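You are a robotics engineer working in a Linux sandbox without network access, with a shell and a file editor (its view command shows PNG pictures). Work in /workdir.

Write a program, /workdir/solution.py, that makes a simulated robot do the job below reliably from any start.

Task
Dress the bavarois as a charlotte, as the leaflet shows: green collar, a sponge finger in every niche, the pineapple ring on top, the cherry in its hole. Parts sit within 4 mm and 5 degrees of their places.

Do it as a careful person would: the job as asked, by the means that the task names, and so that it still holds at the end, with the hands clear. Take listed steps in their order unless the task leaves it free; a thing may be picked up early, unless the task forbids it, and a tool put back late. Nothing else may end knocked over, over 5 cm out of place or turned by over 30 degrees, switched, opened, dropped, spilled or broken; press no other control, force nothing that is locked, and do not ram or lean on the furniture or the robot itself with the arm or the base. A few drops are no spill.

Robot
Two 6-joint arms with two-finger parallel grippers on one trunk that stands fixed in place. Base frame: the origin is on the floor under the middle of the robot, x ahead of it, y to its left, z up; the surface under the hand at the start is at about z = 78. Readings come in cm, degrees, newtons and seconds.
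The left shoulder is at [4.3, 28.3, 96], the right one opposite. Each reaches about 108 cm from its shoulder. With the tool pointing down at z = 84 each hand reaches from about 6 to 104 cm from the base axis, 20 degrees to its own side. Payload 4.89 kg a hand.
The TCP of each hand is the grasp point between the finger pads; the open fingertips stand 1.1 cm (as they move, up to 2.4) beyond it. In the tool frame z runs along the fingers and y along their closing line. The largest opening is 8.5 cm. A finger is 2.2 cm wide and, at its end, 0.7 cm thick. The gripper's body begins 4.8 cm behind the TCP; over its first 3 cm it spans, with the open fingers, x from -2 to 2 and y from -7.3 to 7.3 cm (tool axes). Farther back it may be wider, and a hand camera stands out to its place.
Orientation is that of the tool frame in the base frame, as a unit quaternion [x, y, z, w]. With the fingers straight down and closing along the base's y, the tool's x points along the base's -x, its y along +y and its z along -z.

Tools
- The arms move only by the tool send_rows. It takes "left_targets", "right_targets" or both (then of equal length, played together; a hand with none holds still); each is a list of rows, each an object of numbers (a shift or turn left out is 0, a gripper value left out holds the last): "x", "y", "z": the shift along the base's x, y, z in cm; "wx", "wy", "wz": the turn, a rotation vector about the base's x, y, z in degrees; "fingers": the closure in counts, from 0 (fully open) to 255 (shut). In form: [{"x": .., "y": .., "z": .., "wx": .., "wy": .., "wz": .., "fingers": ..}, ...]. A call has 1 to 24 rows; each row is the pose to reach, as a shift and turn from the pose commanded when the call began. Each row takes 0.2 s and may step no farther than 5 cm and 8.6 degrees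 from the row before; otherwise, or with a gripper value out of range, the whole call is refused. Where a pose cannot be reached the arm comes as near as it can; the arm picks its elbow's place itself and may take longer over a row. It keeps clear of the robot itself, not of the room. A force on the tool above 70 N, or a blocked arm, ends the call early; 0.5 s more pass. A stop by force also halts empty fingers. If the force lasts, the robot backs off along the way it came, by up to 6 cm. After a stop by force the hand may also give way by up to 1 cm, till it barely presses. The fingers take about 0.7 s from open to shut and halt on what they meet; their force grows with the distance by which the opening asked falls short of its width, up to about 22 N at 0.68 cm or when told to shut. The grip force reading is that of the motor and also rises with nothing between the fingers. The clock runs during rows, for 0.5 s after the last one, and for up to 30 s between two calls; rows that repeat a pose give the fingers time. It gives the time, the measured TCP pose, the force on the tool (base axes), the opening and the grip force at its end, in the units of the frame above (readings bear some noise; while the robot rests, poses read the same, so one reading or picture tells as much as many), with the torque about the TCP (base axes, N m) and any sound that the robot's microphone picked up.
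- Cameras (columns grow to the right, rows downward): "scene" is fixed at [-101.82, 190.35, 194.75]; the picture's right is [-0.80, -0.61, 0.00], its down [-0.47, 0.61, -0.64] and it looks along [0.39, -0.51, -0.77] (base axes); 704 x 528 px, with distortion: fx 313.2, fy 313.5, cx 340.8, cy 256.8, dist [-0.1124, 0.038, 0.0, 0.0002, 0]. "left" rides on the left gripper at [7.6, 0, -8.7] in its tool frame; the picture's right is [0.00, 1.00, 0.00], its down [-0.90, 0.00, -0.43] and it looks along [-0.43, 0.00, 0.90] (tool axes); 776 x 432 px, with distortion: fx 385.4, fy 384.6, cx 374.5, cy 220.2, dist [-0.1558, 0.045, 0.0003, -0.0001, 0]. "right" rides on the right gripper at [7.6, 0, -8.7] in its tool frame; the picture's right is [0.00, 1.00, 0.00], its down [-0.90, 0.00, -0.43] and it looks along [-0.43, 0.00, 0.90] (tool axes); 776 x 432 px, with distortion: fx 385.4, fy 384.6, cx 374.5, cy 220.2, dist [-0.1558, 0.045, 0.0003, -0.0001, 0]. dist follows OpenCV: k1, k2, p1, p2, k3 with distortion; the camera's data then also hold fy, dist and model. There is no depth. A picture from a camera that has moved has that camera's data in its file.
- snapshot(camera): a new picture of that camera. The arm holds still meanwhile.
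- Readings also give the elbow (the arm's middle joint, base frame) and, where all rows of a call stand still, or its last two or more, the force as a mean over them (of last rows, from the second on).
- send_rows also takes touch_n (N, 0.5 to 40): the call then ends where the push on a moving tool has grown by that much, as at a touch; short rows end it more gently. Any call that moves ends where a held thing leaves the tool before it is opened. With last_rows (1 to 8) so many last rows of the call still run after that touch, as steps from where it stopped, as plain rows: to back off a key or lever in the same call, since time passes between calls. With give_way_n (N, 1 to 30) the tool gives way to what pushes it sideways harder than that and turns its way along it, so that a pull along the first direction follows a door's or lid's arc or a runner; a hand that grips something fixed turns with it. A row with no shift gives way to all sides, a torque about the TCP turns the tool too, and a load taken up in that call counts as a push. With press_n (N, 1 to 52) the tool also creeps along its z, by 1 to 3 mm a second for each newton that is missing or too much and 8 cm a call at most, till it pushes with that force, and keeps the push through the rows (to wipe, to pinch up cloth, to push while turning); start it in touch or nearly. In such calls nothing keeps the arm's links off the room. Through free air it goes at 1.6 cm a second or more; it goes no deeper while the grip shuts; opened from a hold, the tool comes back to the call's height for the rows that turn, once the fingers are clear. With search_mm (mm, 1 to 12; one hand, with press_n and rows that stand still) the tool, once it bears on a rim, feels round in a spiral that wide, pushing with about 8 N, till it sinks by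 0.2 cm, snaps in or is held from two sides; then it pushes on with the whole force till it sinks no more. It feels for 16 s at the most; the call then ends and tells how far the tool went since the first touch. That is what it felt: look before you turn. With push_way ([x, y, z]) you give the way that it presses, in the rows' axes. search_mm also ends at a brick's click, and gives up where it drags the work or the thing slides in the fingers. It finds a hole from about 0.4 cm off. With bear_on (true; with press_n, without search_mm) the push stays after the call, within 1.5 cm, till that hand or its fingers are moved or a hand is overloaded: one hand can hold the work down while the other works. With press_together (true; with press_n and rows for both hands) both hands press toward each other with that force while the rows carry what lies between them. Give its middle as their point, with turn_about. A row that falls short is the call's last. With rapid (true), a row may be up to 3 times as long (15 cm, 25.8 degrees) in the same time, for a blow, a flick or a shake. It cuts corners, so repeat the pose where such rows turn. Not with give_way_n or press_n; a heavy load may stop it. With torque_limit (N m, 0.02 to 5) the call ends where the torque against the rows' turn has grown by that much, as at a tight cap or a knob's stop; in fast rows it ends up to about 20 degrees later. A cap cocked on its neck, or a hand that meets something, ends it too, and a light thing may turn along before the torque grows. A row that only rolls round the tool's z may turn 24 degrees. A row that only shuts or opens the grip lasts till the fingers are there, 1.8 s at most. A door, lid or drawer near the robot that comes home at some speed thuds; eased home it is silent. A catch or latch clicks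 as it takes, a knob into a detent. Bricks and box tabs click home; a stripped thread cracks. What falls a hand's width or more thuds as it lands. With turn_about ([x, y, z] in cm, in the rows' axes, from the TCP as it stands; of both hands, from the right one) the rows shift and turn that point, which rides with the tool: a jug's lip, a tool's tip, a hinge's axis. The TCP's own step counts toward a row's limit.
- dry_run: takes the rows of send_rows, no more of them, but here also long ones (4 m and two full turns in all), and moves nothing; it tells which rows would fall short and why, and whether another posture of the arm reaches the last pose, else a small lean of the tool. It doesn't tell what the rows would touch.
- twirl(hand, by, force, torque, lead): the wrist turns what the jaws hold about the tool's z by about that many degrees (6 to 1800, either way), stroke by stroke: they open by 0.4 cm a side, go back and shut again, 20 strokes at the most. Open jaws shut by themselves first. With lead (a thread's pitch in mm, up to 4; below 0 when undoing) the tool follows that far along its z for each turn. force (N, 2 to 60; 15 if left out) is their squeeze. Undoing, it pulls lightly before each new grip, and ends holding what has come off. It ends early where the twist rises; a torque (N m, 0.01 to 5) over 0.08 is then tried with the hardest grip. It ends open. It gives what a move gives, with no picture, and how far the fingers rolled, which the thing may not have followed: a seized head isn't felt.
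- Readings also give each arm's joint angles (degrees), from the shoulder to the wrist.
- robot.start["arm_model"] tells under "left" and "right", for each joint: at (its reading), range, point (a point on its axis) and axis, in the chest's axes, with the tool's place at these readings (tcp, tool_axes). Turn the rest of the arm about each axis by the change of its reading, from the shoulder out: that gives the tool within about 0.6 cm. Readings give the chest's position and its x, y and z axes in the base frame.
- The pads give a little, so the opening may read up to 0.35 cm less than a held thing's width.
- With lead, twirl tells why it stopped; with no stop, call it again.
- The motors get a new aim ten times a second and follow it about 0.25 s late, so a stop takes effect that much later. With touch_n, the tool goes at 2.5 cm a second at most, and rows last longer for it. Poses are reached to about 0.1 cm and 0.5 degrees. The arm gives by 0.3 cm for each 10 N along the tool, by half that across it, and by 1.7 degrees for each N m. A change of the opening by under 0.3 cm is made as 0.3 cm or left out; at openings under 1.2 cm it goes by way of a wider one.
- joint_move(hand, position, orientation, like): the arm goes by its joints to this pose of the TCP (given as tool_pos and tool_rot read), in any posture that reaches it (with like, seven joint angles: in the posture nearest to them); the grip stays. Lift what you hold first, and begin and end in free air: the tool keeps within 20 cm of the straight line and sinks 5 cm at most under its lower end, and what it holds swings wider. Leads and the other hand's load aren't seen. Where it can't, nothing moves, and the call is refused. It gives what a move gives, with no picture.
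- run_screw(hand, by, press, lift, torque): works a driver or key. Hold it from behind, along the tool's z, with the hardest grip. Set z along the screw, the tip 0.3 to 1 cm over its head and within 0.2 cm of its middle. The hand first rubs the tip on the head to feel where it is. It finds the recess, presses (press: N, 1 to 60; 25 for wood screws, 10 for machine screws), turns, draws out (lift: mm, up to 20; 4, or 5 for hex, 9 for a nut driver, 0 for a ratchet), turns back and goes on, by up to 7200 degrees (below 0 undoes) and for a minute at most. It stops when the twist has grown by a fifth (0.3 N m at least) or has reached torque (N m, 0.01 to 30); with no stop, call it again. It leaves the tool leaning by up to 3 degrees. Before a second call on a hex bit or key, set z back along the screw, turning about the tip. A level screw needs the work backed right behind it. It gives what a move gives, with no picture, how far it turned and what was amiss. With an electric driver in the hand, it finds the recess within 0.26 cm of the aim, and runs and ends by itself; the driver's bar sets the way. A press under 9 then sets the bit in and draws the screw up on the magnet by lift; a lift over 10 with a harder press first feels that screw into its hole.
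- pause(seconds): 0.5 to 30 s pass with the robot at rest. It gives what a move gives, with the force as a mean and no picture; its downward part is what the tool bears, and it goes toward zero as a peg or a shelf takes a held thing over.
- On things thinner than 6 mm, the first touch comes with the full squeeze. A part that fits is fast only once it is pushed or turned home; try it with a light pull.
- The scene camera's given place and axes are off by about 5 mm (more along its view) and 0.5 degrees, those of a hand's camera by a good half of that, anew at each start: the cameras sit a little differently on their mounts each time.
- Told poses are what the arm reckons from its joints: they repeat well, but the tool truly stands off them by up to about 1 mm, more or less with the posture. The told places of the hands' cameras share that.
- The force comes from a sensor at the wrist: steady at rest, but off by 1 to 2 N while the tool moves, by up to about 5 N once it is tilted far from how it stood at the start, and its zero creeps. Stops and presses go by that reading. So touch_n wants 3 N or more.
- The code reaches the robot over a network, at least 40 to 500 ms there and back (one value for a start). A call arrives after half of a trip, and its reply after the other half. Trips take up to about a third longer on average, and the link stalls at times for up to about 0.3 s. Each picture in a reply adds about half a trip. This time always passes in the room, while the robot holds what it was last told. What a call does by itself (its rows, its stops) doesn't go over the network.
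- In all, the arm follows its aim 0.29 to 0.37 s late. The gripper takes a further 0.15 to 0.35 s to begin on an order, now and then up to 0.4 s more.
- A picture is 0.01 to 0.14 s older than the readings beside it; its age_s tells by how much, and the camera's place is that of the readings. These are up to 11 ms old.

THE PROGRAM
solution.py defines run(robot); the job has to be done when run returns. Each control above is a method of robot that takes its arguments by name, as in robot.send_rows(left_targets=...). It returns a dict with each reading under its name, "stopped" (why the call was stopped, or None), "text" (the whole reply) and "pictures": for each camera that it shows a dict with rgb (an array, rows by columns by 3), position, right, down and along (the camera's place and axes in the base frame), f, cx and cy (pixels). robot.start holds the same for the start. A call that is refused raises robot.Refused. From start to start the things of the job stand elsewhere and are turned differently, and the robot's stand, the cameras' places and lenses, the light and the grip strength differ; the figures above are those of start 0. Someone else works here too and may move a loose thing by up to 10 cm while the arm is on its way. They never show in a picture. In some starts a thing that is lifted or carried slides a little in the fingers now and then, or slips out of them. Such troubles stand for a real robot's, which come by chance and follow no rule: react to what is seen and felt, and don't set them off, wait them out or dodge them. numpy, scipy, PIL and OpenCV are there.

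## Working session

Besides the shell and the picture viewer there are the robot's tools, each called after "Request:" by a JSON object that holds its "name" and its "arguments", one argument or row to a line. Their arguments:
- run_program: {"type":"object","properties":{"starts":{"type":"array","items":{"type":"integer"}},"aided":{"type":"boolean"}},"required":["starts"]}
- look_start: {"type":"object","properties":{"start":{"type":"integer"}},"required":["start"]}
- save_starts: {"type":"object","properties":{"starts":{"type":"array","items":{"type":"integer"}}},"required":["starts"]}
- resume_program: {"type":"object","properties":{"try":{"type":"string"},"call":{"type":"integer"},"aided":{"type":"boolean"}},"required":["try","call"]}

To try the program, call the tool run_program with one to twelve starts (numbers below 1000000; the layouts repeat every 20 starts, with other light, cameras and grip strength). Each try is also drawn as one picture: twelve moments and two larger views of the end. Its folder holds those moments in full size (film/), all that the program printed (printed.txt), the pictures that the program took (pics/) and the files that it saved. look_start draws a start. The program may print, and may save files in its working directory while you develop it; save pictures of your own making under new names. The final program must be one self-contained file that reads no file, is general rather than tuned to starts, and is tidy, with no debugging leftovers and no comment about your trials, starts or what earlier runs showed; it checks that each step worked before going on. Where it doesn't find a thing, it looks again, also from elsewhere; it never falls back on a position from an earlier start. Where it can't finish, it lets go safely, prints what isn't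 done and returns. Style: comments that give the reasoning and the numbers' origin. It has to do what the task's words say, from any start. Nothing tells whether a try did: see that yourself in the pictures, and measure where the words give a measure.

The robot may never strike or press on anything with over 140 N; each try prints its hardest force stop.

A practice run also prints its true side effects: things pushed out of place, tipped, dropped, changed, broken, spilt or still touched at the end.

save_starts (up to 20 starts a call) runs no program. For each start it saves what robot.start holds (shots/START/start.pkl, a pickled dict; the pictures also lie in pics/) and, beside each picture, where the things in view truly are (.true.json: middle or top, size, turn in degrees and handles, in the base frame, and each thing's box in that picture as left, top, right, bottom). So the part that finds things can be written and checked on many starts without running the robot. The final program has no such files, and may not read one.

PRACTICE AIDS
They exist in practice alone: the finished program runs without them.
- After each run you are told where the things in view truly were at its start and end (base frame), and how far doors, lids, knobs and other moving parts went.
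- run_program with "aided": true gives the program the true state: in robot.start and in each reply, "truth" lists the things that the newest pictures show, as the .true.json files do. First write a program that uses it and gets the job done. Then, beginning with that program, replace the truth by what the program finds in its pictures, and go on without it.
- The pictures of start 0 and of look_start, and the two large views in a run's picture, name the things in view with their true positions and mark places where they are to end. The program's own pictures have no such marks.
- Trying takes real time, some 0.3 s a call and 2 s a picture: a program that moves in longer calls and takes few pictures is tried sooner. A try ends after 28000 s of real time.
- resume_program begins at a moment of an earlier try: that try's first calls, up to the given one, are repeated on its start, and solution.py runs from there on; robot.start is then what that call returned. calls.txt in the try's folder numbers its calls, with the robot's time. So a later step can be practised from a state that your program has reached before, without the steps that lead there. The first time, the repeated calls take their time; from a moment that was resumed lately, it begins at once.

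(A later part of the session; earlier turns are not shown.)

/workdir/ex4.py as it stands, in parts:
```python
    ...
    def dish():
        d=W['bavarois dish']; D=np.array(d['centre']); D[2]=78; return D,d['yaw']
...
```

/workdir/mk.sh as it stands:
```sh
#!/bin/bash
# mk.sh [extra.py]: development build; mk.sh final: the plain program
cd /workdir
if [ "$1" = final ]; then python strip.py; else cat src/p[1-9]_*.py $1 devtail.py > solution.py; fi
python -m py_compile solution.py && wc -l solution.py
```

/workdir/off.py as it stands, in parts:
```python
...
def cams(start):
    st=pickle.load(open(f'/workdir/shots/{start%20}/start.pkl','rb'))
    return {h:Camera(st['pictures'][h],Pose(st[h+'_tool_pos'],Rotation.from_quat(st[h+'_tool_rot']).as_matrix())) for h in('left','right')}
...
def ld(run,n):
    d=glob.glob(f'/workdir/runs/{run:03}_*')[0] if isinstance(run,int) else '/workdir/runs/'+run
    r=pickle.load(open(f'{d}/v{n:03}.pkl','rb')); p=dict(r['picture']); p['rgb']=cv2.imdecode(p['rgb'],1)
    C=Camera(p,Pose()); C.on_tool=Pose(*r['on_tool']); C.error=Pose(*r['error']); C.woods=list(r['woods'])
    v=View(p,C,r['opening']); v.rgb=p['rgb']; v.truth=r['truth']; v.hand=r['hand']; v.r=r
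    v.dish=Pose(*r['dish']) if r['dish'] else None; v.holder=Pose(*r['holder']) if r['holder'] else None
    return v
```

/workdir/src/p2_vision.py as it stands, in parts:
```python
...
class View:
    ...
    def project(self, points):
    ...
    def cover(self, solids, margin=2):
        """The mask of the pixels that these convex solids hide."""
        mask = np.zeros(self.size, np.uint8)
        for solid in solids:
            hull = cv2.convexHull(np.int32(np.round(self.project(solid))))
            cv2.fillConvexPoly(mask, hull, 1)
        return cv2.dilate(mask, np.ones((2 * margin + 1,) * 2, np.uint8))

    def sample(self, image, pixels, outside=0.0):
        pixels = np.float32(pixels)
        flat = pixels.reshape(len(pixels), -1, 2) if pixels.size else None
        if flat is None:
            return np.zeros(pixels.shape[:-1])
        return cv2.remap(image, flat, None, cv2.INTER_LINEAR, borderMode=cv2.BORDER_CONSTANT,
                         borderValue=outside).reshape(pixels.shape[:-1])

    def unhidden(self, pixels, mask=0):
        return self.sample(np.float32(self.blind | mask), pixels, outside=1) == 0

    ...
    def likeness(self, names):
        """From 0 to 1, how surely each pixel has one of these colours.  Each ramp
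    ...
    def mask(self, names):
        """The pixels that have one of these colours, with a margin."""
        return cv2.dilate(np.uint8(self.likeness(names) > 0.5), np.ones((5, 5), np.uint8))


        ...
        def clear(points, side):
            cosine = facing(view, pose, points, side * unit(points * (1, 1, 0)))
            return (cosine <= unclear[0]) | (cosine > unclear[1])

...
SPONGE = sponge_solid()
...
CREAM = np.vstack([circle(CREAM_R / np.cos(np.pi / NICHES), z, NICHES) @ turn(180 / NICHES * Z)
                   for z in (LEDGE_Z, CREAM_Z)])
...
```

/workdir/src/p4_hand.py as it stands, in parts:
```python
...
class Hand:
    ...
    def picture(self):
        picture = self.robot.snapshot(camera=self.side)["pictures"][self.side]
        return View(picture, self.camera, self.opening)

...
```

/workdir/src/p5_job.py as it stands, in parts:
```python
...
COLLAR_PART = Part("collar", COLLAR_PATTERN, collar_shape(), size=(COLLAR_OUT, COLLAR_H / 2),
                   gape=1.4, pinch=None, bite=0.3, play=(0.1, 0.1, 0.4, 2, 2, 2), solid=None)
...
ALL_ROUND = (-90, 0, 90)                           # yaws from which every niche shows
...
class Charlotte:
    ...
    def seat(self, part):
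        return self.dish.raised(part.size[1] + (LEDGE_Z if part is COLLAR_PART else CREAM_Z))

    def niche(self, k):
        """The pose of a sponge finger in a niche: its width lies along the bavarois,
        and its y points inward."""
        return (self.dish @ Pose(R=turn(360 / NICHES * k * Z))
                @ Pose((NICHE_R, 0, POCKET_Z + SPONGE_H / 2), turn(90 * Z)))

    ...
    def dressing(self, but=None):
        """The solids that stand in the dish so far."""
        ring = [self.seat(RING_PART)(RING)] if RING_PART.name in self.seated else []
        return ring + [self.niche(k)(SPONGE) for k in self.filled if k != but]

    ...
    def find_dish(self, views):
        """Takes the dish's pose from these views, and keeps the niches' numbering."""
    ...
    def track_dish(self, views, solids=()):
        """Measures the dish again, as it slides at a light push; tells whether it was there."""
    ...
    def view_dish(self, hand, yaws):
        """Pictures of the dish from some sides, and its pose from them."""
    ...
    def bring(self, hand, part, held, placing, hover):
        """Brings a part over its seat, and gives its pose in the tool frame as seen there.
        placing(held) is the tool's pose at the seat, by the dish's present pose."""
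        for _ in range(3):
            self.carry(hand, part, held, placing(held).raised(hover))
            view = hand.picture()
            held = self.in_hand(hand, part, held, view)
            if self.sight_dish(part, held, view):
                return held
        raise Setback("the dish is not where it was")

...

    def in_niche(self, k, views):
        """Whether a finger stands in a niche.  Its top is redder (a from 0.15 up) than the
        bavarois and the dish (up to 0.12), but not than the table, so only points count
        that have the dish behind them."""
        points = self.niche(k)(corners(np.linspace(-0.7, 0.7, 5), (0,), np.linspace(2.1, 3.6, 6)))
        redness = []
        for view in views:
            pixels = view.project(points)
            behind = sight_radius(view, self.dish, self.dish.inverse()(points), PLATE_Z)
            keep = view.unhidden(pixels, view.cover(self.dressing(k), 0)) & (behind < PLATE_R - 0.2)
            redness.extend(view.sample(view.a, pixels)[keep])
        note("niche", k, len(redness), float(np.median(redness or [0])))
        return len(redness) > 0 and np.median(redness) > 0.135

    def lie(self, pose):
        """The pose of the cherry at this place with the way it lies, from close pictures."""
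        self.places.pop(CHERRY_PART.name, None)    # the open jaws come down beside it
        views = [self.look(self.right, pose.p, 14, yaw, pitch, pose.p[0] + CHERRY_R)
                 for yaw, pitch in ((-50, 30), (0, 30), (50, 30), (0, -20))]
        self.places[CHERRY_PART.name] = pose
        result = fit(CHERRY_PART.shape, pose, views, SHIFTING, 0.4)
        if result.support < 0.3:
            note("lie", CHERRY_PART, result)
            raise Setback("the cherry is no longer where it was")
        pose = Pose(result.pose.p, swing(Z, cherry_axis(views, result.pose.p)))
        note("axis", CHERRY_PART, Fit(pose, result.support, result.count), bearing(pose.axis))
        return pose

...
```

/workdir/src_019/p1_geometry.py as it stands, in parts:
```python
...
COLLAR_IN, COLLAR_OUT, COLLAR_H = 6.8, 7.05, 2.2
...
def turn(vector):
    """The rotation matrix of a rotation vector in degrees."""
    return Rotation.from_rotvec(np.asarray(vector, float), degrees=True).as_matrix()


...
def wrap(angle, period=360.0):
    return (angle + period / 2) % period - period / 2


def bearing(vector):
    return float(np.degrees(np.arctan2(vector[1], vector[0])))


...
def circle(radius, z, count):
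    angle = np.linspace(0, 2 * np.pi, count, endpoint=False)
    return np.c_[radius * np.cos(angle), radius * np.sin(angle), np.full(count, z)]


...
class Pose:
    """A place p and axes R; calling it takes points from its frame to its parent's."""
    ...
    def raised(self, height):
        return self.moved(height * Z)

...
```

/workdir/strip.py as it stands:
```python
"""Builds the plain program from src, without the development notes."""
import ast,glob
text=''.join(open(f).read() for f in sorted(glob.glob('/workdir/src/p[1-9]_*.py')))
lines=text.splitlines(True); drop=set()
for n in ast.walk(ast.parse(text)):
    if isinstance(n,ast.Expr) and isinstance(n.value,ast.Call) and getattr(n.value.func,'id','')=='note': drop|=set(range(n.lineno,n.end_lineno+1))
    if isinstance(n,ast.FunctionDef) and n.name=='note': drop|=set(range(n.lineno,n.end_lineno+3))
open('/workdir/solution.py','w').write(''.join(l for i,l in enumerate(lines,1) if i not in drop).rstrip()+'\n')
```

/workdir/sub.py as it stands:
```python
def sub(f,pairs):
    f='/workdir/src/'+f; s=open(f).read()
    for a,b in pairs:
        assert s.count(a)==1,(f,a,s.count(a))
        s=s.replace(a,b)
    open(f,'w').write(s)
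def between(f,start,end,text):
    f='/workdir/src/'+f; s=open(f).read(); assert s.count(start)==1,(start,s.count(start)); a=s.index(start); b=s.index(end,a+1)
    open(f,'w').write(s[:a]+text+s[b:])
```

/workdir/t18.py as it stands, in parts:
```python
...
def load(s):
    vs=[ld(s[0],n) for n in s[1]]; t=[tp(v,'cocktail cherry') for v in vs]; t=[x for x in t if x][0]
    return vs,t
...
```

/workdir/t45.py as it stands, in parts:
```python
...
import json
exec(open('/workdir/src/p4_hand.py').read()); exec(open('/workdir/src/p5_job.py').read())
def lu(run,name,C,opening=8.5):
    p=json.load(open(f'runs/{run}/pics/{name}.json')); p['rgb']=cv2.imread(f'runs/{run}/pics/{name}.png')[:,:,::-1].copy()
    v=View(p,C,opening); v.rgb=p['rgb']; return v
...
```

```bash
cd /workdir && cat > t46.py <<'E'
from t45 import *
def cue(J,k,view):
    rim=J.seat(COLLAR_PART)(circle((COLLAR_IN+COLLAR_OUT)/2,COLLAR_H/2,360))
    px=view.project(rim)
    behind=cv2.erode(view.cover([J.niche(k)(SPONGE)],0),np.ones((7,7),np.uint8))
    keep=view.unhidden(px,(1-behind)|view.cover([J.dish(CREAM),*J.dressing(k)]))
    keep&=np.linalg.norm(rim-view.eye.p,axis=1)>np.linalg.norm(J.niche(k).raised(3).p-view.eye.p)
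    g=cv2.dilate(view.likeness(['green']),np.ones((3,3),np.uint8))
    return view.sample(g,px)[keep]
rows=[]
runs=[os.path.basename(d) for d in sorted(glob.glob('runs/020_*')+glob.glob('runs/016_*')+glob.glob('runs/014_*'))]
for run in runs:
    for f in sorted(glob.glob(f'runs/{run}/v*.pkl')):
        n=int(f[-7:-4]); r=pickle.load(open(f,'rb'))
        if 'collar' not in r['seated'] or r['opening']<8 or r['dish'] is None: continue
        eye=np.array(r['picture']['position'])
        if np.linalg.norm((eye-r['dish'][0])[:2])>10 or eye[2]<100: continue
        v=ld(run,n); J=Charlotte.__new__(Charlotte); J.seated=set(r['seated']); J.dish=v.dish
        T=[np.array(t['centre']) for t in v.truth if t['name']=='sponge finger']
        J.filled=set(r['filled'])
        if not J.track_dish([v]): continue
        for k in range(10):
            g=cue(J,k,v); side=abs(wrap(bearing(J.niche(k).p-J.dish.p)-bearing(eye-J.dish.p)))
            rows.append((run,n,k,k in J.filled,len(g),g.mean() if len(g) else np.nan,side))
pickle.dump(rows,open('rows.pkl','wb'))
A=np.array([r[3:] for r in rows],float)
for lo,hi in((0,30),(30,60),(60,80),(80,110),(110,150),(150,181)):
  for filled in(0,1):
    m=(A[:,0]==filled)&(A[:,3]>=lo)&(A[:,3]<hi); ok=m&(A[:,1]>=5)
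    print(lo,hi,'filled' if filled else 'empty ',m.sum(),'n',np.percentile(A[m,1],[0,10,50]),'green',np.percentile(A[ok,2],[0,1,50,99,100]).round(2) if ok.any() else '')
C=cams(115)['right']
for n in ('010','014','018','053','056','060'): lu('022_start115',n+'_right',C)
J=Charlotte.__new__(Charlotte); J.seated={'collar','pineapple ring'}; J.filled={0,1}
for n,o in ((232,1.7),(235,8.5),(238,8.5),(242,8.5)):
    v=lu('022_start115',f'{n}_right',C,o); J.dish=Pose((69.3,-17.6,78),turn(-91*Z)); J.track_dish([v])
    print(n,[(len(g),round(float(g.mean()),2)) if len(g) else 0 for g in (cue(J,k,v) for k in range(10))])
E
time python t46.py
```

```text
0 30 empty  221 n [0. 0. 0.] green 
0 30 filled 315 n [0. 0. 0.] green [0.   0.   0.   0.02 0.03]
30 60 empty  169 n [0. 0. 0.] green [1. 1. 1. 1. 1.]
30 60 filled 318 n [0. 0. 0.] green [0. 0. 0. 0. 0.]
60 80 empty  148 n [0. 4. 9.] green [0.7  0.82 1.   1.   1.  ]
60 80 filled 222 n [ 0.  1. 14.] green [0.   0.   0.   0.   0.01]
80 110 empty  203 n [19. 20. 21.] green [0.46 0.62 1.   1.   1.  ]
80 110 filled 328 n [ 0.  19.7 21. ] green [0.   0.   0.   0.01 0.02]
110 150 empty  259 n [19. 20. 21.] green [0.04 0.66 1.   1.   1.  ]
110 150 filled 421 n [ 0. 18. 20.] green [0.   0.   0.   0.   0.01]
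150 181 empty  218 n [19. 20. 20.] green [0.05 0.42 1.   1.   1.  ]
150 181 filled 318 n [ 0. 19. 20.] green [0.   0.   0.   0.   0.03]
232 [0, 0, (13, 1.0), (3, 1.0), (19, 1.0), (18, 1.0), (20, 1.0), (22, 1.0), 0, 0]
235 [(20, 0.0), (20, 0.0), (21, 1.0), (17, 1.0), 0, 0, 0, (14, 1.0), (21, 1.0), (20, 1.0)]
238 [(21, 0.0), (21, 0.0), (19, 1.0), (20, 1.0), (20, 1.0), (21, 1.0), 0, 0, 0, 0]
242 [0, 0, (13, 1.0), (21, 1.0), (21, 1.0), (20, 1.0), (20, 1.0), (21, 1.0), (19, 1.0), 0]
real	0m38.813s
user	0m34.791s
sys	0m1.795s
```

```bash
cd /workdir && python - <<'E'
import pickle
for r in pickle.load(open('rows.pkl','rb')):
    if not r[3] and r[4]>=5 and r[5]<0.6: print(r)
from sub import *
between('p5_job.py','    def in_niche(self, k, views):','    def lie(self, pose):','''    def in_niche(self, k, views):
        """Whether a finger stands in a niche.  Its own colour is close to the bavarois' and
        washes out in the sun.  But from the side, or from across the dish, it hides some
        20 degrees of the collar's rim, which otherwise shows green."""
        rim = self.seat(COLLAR_PART)(circle((COLLAR_IN + COLLAR_OUT) / 2, COLLAR_H / 2, 360))
        green = []
        for view in views:
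            pixels = view.project(rim)
            finger = cv2.erode(view.cover([self.niche(k)(SPONGE)], 0), np.ones((7, 7), np.uint8))
            others = view.cover([self.dish(CREAM), *self.dressing(k)])
            behind = (np.linalg.norm(rim - view.eye.p, axis=1)
                      > np.linalg.norm(self.niche(k).raised(3).p - view.eye.p))
            keep = behind & view.unhidden(pixels, others | (1 - finger))
            green.extend(view.sample(view.mask(["green"]), pixels)[keep])
        note("niche", k, len(green), float(np.mean(green or [0])))
        return len(green) >= 8 and np.mean(green) < 0.3

''')
sub('p5_job.py',[('''        view = hand.picture()
        self.track_dish([view])
        if not (self.in_niche(k, [view]) or self.in_niche(k, self.view_dish(hand, ALL_ROUND))):
''','''        if not any(self.in_niche(k, self.view_dish(hand, yaws)) for yaws in ([yaw], ALL_ROUND)):
''')])
E
cat > t47.py <<'E'
from t45 import *
out=[]
def note(*w):
    if w[0]=='niche': out.append(w[2:])
for d in sorted(glob.glob('runs/02[12]_*')):
    run=os.path.basename(d); C=cams(int(run.split('start')[1]))['right']
    fs=[os.path.basename(f)[:-4] for f in sorted(glob.glob(d+'/pics/*_right.png'))]
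    V=[lu(run,f,C) for f in fs[1:11]]
    views=[lu(run,f,C) for f in fs[-7:-4]]
    J=Charlotte.__new__(Charlotte); J.seated=set(); J.filled=set(); J.dish=None
    J.find_dish(V[-1:]); J.seated={'collar','pineapple ring'}; J.filled=set(range(10)); ok=J.track_dish(views)
    out.clear(); r=[J.in_niche(k,views) for k in range(10)]
    print(run,ok,sum(r),'min n',min(o[0] for o in out),'max green',round(max(o[1] for o in out),2))
E
python t47.py
```

```text
('016_start74', 25, 4, False, 20, np.float32(0.42424053), 173.9032035776849)
('016_start74', 33, 4, False, 19, np.float32(0.5632491), 173.04872578432696)
('020_start10', 24, 4, False, 21, np.float32(0.50950134), 83.27156648848384)
('020_start10', 25, 3, False, 21, np.float32(0.44433612), 151.02103971419814)
('020_start10', 25, 4, False, 20, np.float32(0.05428896), 172.97823398331144)
('020_start10', 25, 5, False, 20, np.float32(0.10891521), 136.97787692375152)
('020_start10', 32, 4, False, 21, np.float32(0.46212977), 82.8762351677386)
('020_start10', 33, 3, False, 21, np.float32(0.41334835), 151.603580610344)
('020_start10', 33, 4, False, 20, np.float32(0.050115872), 172.39568610374744)
('020_start10', 33, 5, False, 20, np.float32(0.03822859), 136.3953212929045)Traceback (most recent call last):
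  File "/workdir/t47.py", line 13, in <module>
    print(run,ok,sum(r),'min n',min(o[0] for o in out),'max green',round(max(o[1] for o in out),2))
                                ~~~^^^^^^^^^^^^^^^^^^^
ValueError: min() iterable argument is empty
```

```bash
cd /workdir && sed -i 's/^for d in sorted/import t45; t45.note=note\nfor d in sorted/' t47.py && python t47.py; python - <<'E'
from off import *
ims=[]
for run,n in (('020_start10',25),('016_start74',25)):
    v=ld(run,n); g=(v.likeness(['green'])*255).astype(np.uint8)
    ims.append(np.hstack([v.rgb[:380,190:560,::-1],np.dstack([g]*3)[:380,190:560]]))
    rim=v.dish.raised(5)(circle(6.92,0,24)); px=v.project(rim); print(v.sample(v.a,px).round(2),v.sample(v.b,px).round(2),sep='\n')
cv2.imwrite('a.png',np.hstack(ims))
E
```

```text
021_start100 False 10 min n 20 max green 0.05
021_start101 False 10 min n 20 max green 0.14
021_start102 False 10 min n 21 max green 0.05
021_start103 False 10 min n 21 max green 0.14
021_start104 False 10 min n 20 max green 0.15
021_start105 False 10 min n 20 max green 0.05
021_start106 False 10 min n 20 max green 0.05
021_start107 False 10 min n 20 max green 0.1
021_start108 True 10 min n 20 max green 0.02
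021_start109 False 10 min n 21 max green 0.02
022_start110 False 10 min n 20 max green 0.13
022_start111 False 10 min n 20 max green 0.07
022_start112 False 10 min n 20 max green 0.05
022_start113 True 10 min n 21 max green 0.05
[-0.51 -0.5  -0.37 -0.31 -0.24 -0.21 -0.2  -0.2  -0.23 -0.28 -0.11 -0.11 -0.25 -0.29 -0.4  -0.43 -0.68 -0.75 -0.73 -0.84 -0.86 -0.79 -0.79 -0.75]
[0.32 0.32 0.22 0.19 0.29 0.44 0.44 0.43 0.45 0.47 0.44 0.56 0.57 0.65 0.67 0.56 0.58 0.58 0.53 0.6  0.62 0.59 0.56 0.51]
[-0.37 -0.29 -0.2  -0.16 -0.09 -0.14 -0.14 -0.18 -0.28 -0.4  -0.43 -0.52 -0.56 -0.61 -0.63 -0.68 -0.72 -0.79 -0.82 -0.83 -0.86 -0.76 -0.7  -0.6 ]
[0.23 0.17 0.11 0.08 0.4  0.42 0.45 0.48 0.51 0.54 0.57 0.59 0.59 0.61 0.59 0.62 0.59 0.61 0.62 0.61 0.63 0.59 0.51 0.42]Traceback (most recent call last):
  File "/workdir/t47.py", line 12, in <module>
    J.find_dish(V[-1:]); J.seated={'collar','pineapple ring'}; J.filled=set(range(10)); ok=J.track_dish(views)
                                                                                           ~~~~~~~~~~~~^^^^^^^
  File "<string>", line 231, in track_dish
  File "<string>", line 83, in dressing
  File "<string>", line 70, in seat
AttributeError: 'NoneType' object has no attribute 'raised'
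```

View /workdir/a.png

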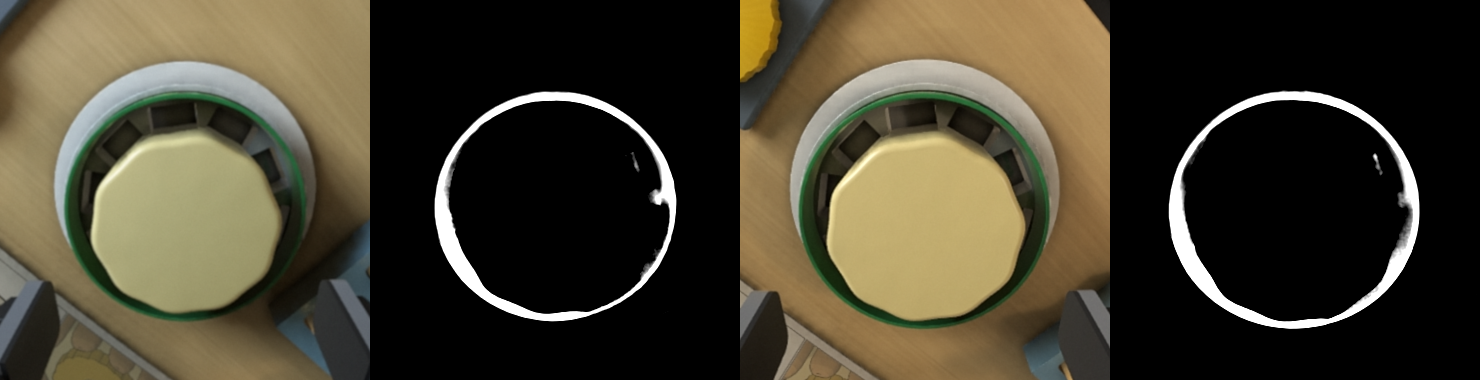

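```bash
cd /workdir && cat > t48.py <<'E'
from t45 import *
def cue(J,k,view,r,dz,M):
    rim=J.seat(COLLAR_PART)(circle(r,COLLAR_H/2-dz,360)); px=view.project(rim)
    finger=cv2.erode(view.cover([J.niche(k)(SPONGE)],0),np.ones((7,7),np.uint8))
    keep=view.unhidden(px,(1-finger)|view.cover([J.dish(CREAM),*J.dressing(k)]))
    keep&=np.linalg.norm(rim-view.eye.p,axis=1)>np.linalg.norm(J.niche(k).raised(3).p-view.eye.p)
    return view.sample(M,px)[keep]
VAR=[(6.92,0),(6.8,0),(6.8,0.2),(6.8,0.4)]; rows={v:[] for v in VAR}
runs=[os.path.basename(d) for d in sorted(glob.glob('runs/020_*')+glob.glob('runs/016_*')+glob.glob('runs/014_*'))]
for run in runs:
    for f in sorted(glob.glob(f'runs/{run}/v*.pkl')):
        n=int(f[-7:-4]); r=pickle.load(open(f,'rb'))
        if 'collar' not in r['seated'] or r['opening']<8 or r['dish'] is None: continue
        eye=np.array(r['picture']['position'])
        if np.linalg.norm((eye-r['dish'][0])[:2])>10 or eye[2]<100: continue
        v=ld(run,n); J=Charlotte.__new__(Charlotte); J.seated=set(r['seated']); J.dish=v.dish; J.filled=set(r['filled'])
        if not J.track_dish([v]): continue
        M=v.mask(['green'])
        for k in range(10):
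            side=abs(wrap(bearing(J.niche(k).p-J.dish.p)-bearing(eye-J.dish.p)))
            for var in VAR:
                g=cue(J,k,v,*var,M); rows[var].append((k in J.filled,len(g),g.mean() if len(g) else np.nan,side))
for var in VAR:
  A=np.array(rows[var],float)
  for filled in(0,1):
    m=(A[:,0]==filled); ok=m&(A[:,1]>=8); s=m&(abs(A[:,3]-95)<15)
    print(var,'filled' if filled else 'empty ',ok.sum(),'n side',np.percentile(A[s,1],[1,10,50]),'green',np.percentile(A[ok,2],[0,0.3,1,50,99,100]).round(2))
E
python t48.py
```

```text
(6.92, 0) empty  781 n side [20. 20. 21.] green [0.8 1.  1.  1.  1.  1. ]
(6.92, 0) filled 1248 n side [ 0.  19.7 21. ] green [0.   0.   0.   0.   0.05 0.05]
(6.8, 0) empty  827 n side [20. 21. 21.] green [1. 1. 1. 1. 1. 1.]
(6.8, 0) filled 1287 n side [ 0. 20. 21.] green [0.   0.   0.   0.   0.05 0.1 ]
(6.8, 0.2) empty  836 n side [21. 21. 21.] green [1. 1. 1. 1. 1. 1.]
(6.8, 0.2) filled 1297 n side [ 0. 20. 21.] green [0.   0.   0.   0.   0.05 0.1 ]
(6.8, 0.4) empty  705 n side [20. 21. 21.] green [1. 1. 1. 1. 1. 1.]
(6.8, 0.4) filled 1147 n side [ 0. 20. 21.] green [0.   0.   0.   0.   0.04 0.12]
```

```bash
cd /workdir && python - <<'E'
from sub import *
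sub('p5_job.py',[('''        rim = self.seat(COLLAR_PART)(circle((COLLAR_IN + COLLAR_OUT) / 2, COLLAR_H / 2, 360))
''','''        rim = self.seat(COLLAR_PART)(circle(COLLAR_IN, COLLAR_H / 2, 360))
'''),('np.mean(green) < 0.3','np.mean(green) < 0.5')])
E
```

```text
(no output)
```

Request:
{"name": "save_starts", "arguments": {
  "starts": [220,221,222,223,224,225,226,227,228,229,230,231,232,233,234,235,236,237,238,239]
}}

```text
shots/220: start.pkl, pics/000_scene.true.json, pics/000_right.true.json, pics/000_left.true.json
shots/221: start.pkl, pics/000_scene.true.json, pics/000_right.true.json, pics/000_left.true.json
shots/222: start.pkl, pics/000_scene.true.json, pics/000_right.true.json, pics/000_left.true.json
shots/223: start.pkl, pics/000_scene.true.json, pics/000_right.true.json, pics/000_left.true.json
shots/224: start.pkl, pics/000_scene.true.json, pics/000_right.true.json, pics/000_left.true.json
shots/225: start.pkl, pics/000_scene.true.json, pics/000_right.true.json, pics/000_left.true.json
shots/226: start.pkl, pics/000_scene.true.json, pics/000_right.true.json, pics/000_left.true.json
shots/227: start.pkl, pics/000_scene.true.json, pics/000_right.true.json, pics/000_left.true.json
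shots/228: start.pkl, pics/000_scene.true.json, pics/000_right.true.json, pics/000_left.true.json
shots/229: start.pkl, pics/000_scene.true.json, pics/000_right.true.json, pics/000_left.true.json
shots/230: start.pkl, pics/000_scene.true.json, pics/000_right.true.json, pics/000_left.true.json
shots/231: start.pkl, pics/000_scene.true.json, pics/000_right.true.json, pics/000_left.true.json
shots/232: start.pkl, pics/000_scene.true.json, pics/000_right.true.json, pics/000_left.true.json
shots/233: start.pkl, pics/000_scene.true.json, pics/000_right.true.json, pics/000_left.true.json
shots/234: start.pkl, pics/000_scene.true.json, pics/000_right.true.json, pics/000_left.true.json
shots/235: start.pkl, pics/000_scene.true.json, pics/000_right.true.json, pics/000_left.true.json
shots/236: start.pkl, pics/000_scene.true.json, pics/000_right.true.json, pics/000_left.true.json
shots/237: start.pkl, pics/000_scene.true.json, pics/000_right.true.json, pics/000_left.true.json
shots/238: start.pkl, pics/000_scene.true.json, pics/000_right.true.json, pics/000_left.true.json
shots/239: start.pkl, pics/000_scene.true.json, pics/000_right.true.json, pics/000_left.true.json
```

Request:
{"name": "save_starts", "arguments": {
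  "starts": [240,241,242,243,244,245,246,247,248,249,250,251,252,253,254,255,256,257,258,259]
}}

```text
shots/240: start.pkl, pics/000_scene.true.json, pics/000_right.true.json, pics/000_left.true.json
shots/241: start.pkl, pics/000_scene.true.json, pics/000_right.true.json, pics/000_left.true.json
shots/242: start.pkl, pics/000_scene.true.json, pics/000_right.true.json, pics/000_left.true.json
shots/243: start.pkl, pics/000_scene.true.json, pics/000_right.true.json, pics/000_left.true.json
shots/244: start.pkl, pics/000_scene.true.json, pics/000_right.true.json, pics/000_left.true.json
shots/245: start.pkl, pics/000_scene.true.json, pics/000_right.true.json, pics/000_left.true.json
shots/246: start.pkl, pics/000_scene.true.json, pics/000_right.true.json, pics/000_left.true.json
shots/247: start.pkl, pics/000_scene.true.json, pics/000_right.true.json, pics/000_left.true.json
shots/248: start.pkl, pics/000_scene.true.json, pics/000_right.true.json, pics/000_left.true.json
shots/249: start.pkl, pics/000_scene.true.json, pics/000_right.true.json, pics/000_left.true.json
shots/250: start.pkl, pics/000_scene.true.json, pics/000_right.true.json, pics/000_left.true.json
shots/251: start.pkl, pics/000_scene.true.json, pics/000_right.true.json, pics/000_left.true.json
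shots/252: start.pkl, pics/000_scene.true.json, pics/000_right.true.json, pics/000_left.true.json
shots/253: start.pkl, pics/000_scene.true.json, pics/000_right.true.json, pics/000_left.true.json
shots/254: start.pkl, pics/000_scene.true.json, pics/000_right.true.json, pics/000_left.true.json
shots/255: start.pkl, pics/000_scene.true.json, pics/000_right.true.json, pics/000_left.true.json
shots/256: start.pkl, pics/000_scene.true.json, pics/000_right.true.json, pics/000_left.true.json
shots/257: start.pkl, pics/000_scene.true.json, pics/000_right.true.json, pics/000_left.true.json
shots/258: start.pkl, pics/000_scene.true.json, pics/000_right.true.json, pics/000_left.true.json
shots/259: start.pkl, pics/000_scene.true.json, pics/000_right.true.json, pics/000_left.true.json
```

Request:
{"name": "save_starts", "arguments": {
  "starts": [260,261,262,263,264,265,266,267,268,269,270,271,272,273,274,275,276,277,278,279]
}}

```text
shots/260: start.pkl, pics/000_scene.true.json, pics/000_right.true.json, pics/000_left.true.json
shots/261: start.pkl, pics/000_scene.true.json, pics/000_right.true.json, pics/000_left.true.json
shots/262: start.pkl, pics/000_scene.true.json, pics/000_right.true.json, pics/000_left.true.json
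shots/263: start.pkl, pics/000_scene.true.json, pics/000_right.true.json, pics/000_left.true.json
shots/264: start.pkl, pics/000_scene.true.json, pics/000_right.true.json, pics/000_left.true.json
shots/265: start.pkl, pics/000_scene.true.json, pics/000_right.true.json, pics/000_left.true.json
shots/266: start.pkl, pics/000_scene.true.json, pics/000_right.true.json, pics/000_left.true.json
shots/267: start.pkl, pics/000_scene.true.json, pics/000_right.true.json, pics/000_left.true.json
shots/268: start.pkl, pics/000_scene.true.json, pics/000_right.true.json, pics/000_left.true.json
shots/269: start.pkl, pics/000_scene.true.json, pics/000_right.true.json, pics/000_left.true.json
shots/270: start.pkl, pics/000_scene.true.json, pics/000_right.true.json, pics/000_left.true.json
shots/271: start.pkl, pics/000_scene.true.json, pics/000_right.true.json, pics/000_left.true.json
shots/272: start.pkl, pics/000_scene.true.json, pics/000_right.true.json, pics/000_left.true.json
shots/273: start.pkl, pics/000_scene.true.json, pics/000_right.true.json, pics/000_left.true.json
shots/274: start.pkl, pics/000_scene.true.json, pics/000_right.true.json, pics/000_left.true.json
shots/275: start.pkl, pics/000_scene.true.json, pics/000_right.true.json, pics/000_left.true.json
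shots/276: start.pkl, pics/000_scene.true.json, pics/000_right.true.json, pics/000_left.true.json
shots/277: start.pkl, pics/000_scene.true.json, pics/000_right.true.json, pics/000_left.true.json
shots/278: start.pkl, pics/000_scene.true.json, pics/000_right.true.json, pics/000_left.true.json
shots/279: start.pkl, pics/000_scene.true.json, pics/000_right.true.json, pics/000_left.true.json
```

Request:
{"name": "save_starts", "arguments": {
  "starts": [280,281,282,283,284,285,286,287,288,289,290,291,292,293,294,295,296,297,298,299]
}}

```text
shots/280: start.pkl, pics/000_scene.true.json, pics/000_right.true.json, pics/000_left.true.json
shots/281: start.pkl, pics/000_scene.true.json, pics/000_right.true.json, pics/000_left.true.json
shots/282: start.pkl, pics/000_scene.true.json, pics/000_right.true.json, pics/000_left.true.json
shots/283: start.pkl, pics/000_scene.true.json, pics/000_right.true.json, pics/000_left.true.json
shots/284: start.pkl, pics/000_scene.true.json, pics/000_right.true.json, pics/000_left.true.json
shots/285: start.pkl, pics/000_scene.true.json, pics/000_right.true.json, pics/000_left.true.json
shots/286: start.pkl, pics/000_scene.true.json, pics/000_right.true.json, pics/000_left.true.json
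shots/287: start.pkl, pics/000_scene.true.json, pics/000_right.true.json, pics/000_left.true.json
shots/288: start.pkl, pics/000_scene.true.json, pics/000_right.true.json, pics/000_left.true.json
shots/289: start.pkl, pics/000_scene.true.json, pics/000_right.true.json, pics/000_left.true.json
shots/290: start.pkl, pics/000_scene.true.json, pics/000_right.true.json, pics/000_left.true.json
shots/291: start.pkl, pics/000_scene.true.json, pics/000_right.true.json, pics/000_left.true.json
shots/292: start.pkl, pics/000_scene.true.json, pics/000_right.true.json, pics/000_left.true.json
shots/293: start.pkl, pics/000_scene.true.json, pics/000_right.true.json, pics/000_left.true.json
shots/294: start.pkl, pics/000_scene.true.json, pics/000_right.true.json, pics/000_left.true.json
shots/295: start.pkl, pics/000_scene.true.json, pics/000_right.true.json, pics/000_left.true.json
shots/296: start.pkl, pics/000_scene.true.json, pics/000_right.true.json, pics/000_left.true.json
shots/297: start.pkl, pics/000_scene.true.json, pics/000_right.true.json, pics/000_left.true.json
shots/298: start.pkl, pics/000_scene.true.json, pics/000_right.true.json, pics/000_left.true.json
shots/299: start.pkl, pics/000_scene.true.json, pics/000_right.true.json, pics/000_left.true.json
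```

```bash
cd /workdir && cat > t49.py <<'E'
import cv2,glob,numpy as np
R=[]
src=[(int(d.split('/')[1]),d) for d in glob.glob('shots/2??')]+[(int(d.split('start')[1]),d) for d in glob.glob('runs/02[12]_*')]
for s,d in src:
    im=cv2.imread(d+'/pics/000_right.png')[:260].astype(np.float32); il=cv2.imread(d+'/pics/000_left.png')[:260].astype(np.float32)
    g=im.mean(2); hp=g-cv2.GaussianBlur(g,(0,0),1.2); m=im.reshape(-1,3).mean(0)
    sharp=np.percentile(abs(cv2.Laplacian(cv2.GaussianBlur(g,(0,0),.7),-1)),99.5)/np.percentile(np.hypot(*np.gradient(cv2.GaussianBlur(g,(0,0),2.5))),99.5)
    R.append((s,(im[...,2]>249).mean(),(il[...,2]>249).mean(),g.mean(),il.mean(),np.log(m[2]/m[1]),np.log(m[1]/m[0]),np.median(abs(hp))/g.mean()*100,sharp))
R=np.array(R)
for i,n in enumerate(['clipR','clipL','meanR','meanL','r/g','g/b','grain','sharp'],1):
    o=np.argsort(R[:,i]); print(n,'low',[(int(R[j,0]),round(float(R[j,i]),2)) for j in o[:4]],'high',[(int(R[j,0]),round(float(R[j,i]),2)) for j in o[::-1][:6]],'median',np.median(R[:,i]).round(2))
print(R[R[:,0]==115].round(2))
E
python t49.py
```

```text
clipR low [(219, 0.0), (251, 0.0), (245, 0.0), (274, 0.0)] high [(115, 0.16), (273, 0.12), (284, 0.12), (104, 0.11), (250, 0.1), (294, 0.09)] median 0.0
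clipL low [(219, 0.0), (248, 0.0), (251, 0.0), (245, 0.0)] high [(115, 0.03), (294, 0.02), (275, 0.01), (250, 0.01), (284, 0.0), (288, 0.0)] median 0.0
meanR low [(244, 61.12), (102, 61.33), (114, 69.32), (255, 71.84)] high [(294, 143.99), (273, 136.24), (104, 136.22), (115, 136.04), (284, 132.07), (105, 130.91)] median 89.7
meanL low [(200, 65.79), (240, 71.7), (225, 74.12), (263, 74.61)] high [(115, 123.55), (290, 123.36), (220, 118.38), (254, 117.69), (265, 116.37), (283, 113.38)] median 90.04
r/g low [(229, -0.03), (266, -0.01), (274, -0.0), (294, -0.0)] high [(103, 0.2), (217, 0.19), (245, 0.19), (259, 0.18), (237, 0.17), (203, 0.17)] median 0.1
g/b low [(294, 0.12), (266, 0.14), (250, 0.16), (275, 0.16)] high [(265, 0.38), (231, 0.38), (106, 0.38), (213, 0.38), (297, 0.38), (245, 0.38)] median 0.27
grain low [(294, 0.32), (281, 0.51), (287, 0.51), (232, 0.51)] high [(244, 1.82), (263, 1.73), (260, 1.67), (264, 1.64), (103, 1.6), (251, 1.6)] median 0.8
sharp low [(230, 0.87), (294, 0.9), (233, 0.92), (212, 0.95)] high [(111, 2.55), (264, 2.55), (217, 2.44), (252, 2.39), (299, 2.37), (219, 2.35)] median 1.61
[[1.1500e+02 1.6000e-01 3.0000e-02 1.3604e+02 1.2355e+02 8.0000e-02
  2.2000e-01 6.2000e-01 1.3000e+00]]
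```

```bash
cd /workdir && cp solution.py final_022.py && ./mk.sh
```

```text
1529 solution.py
```

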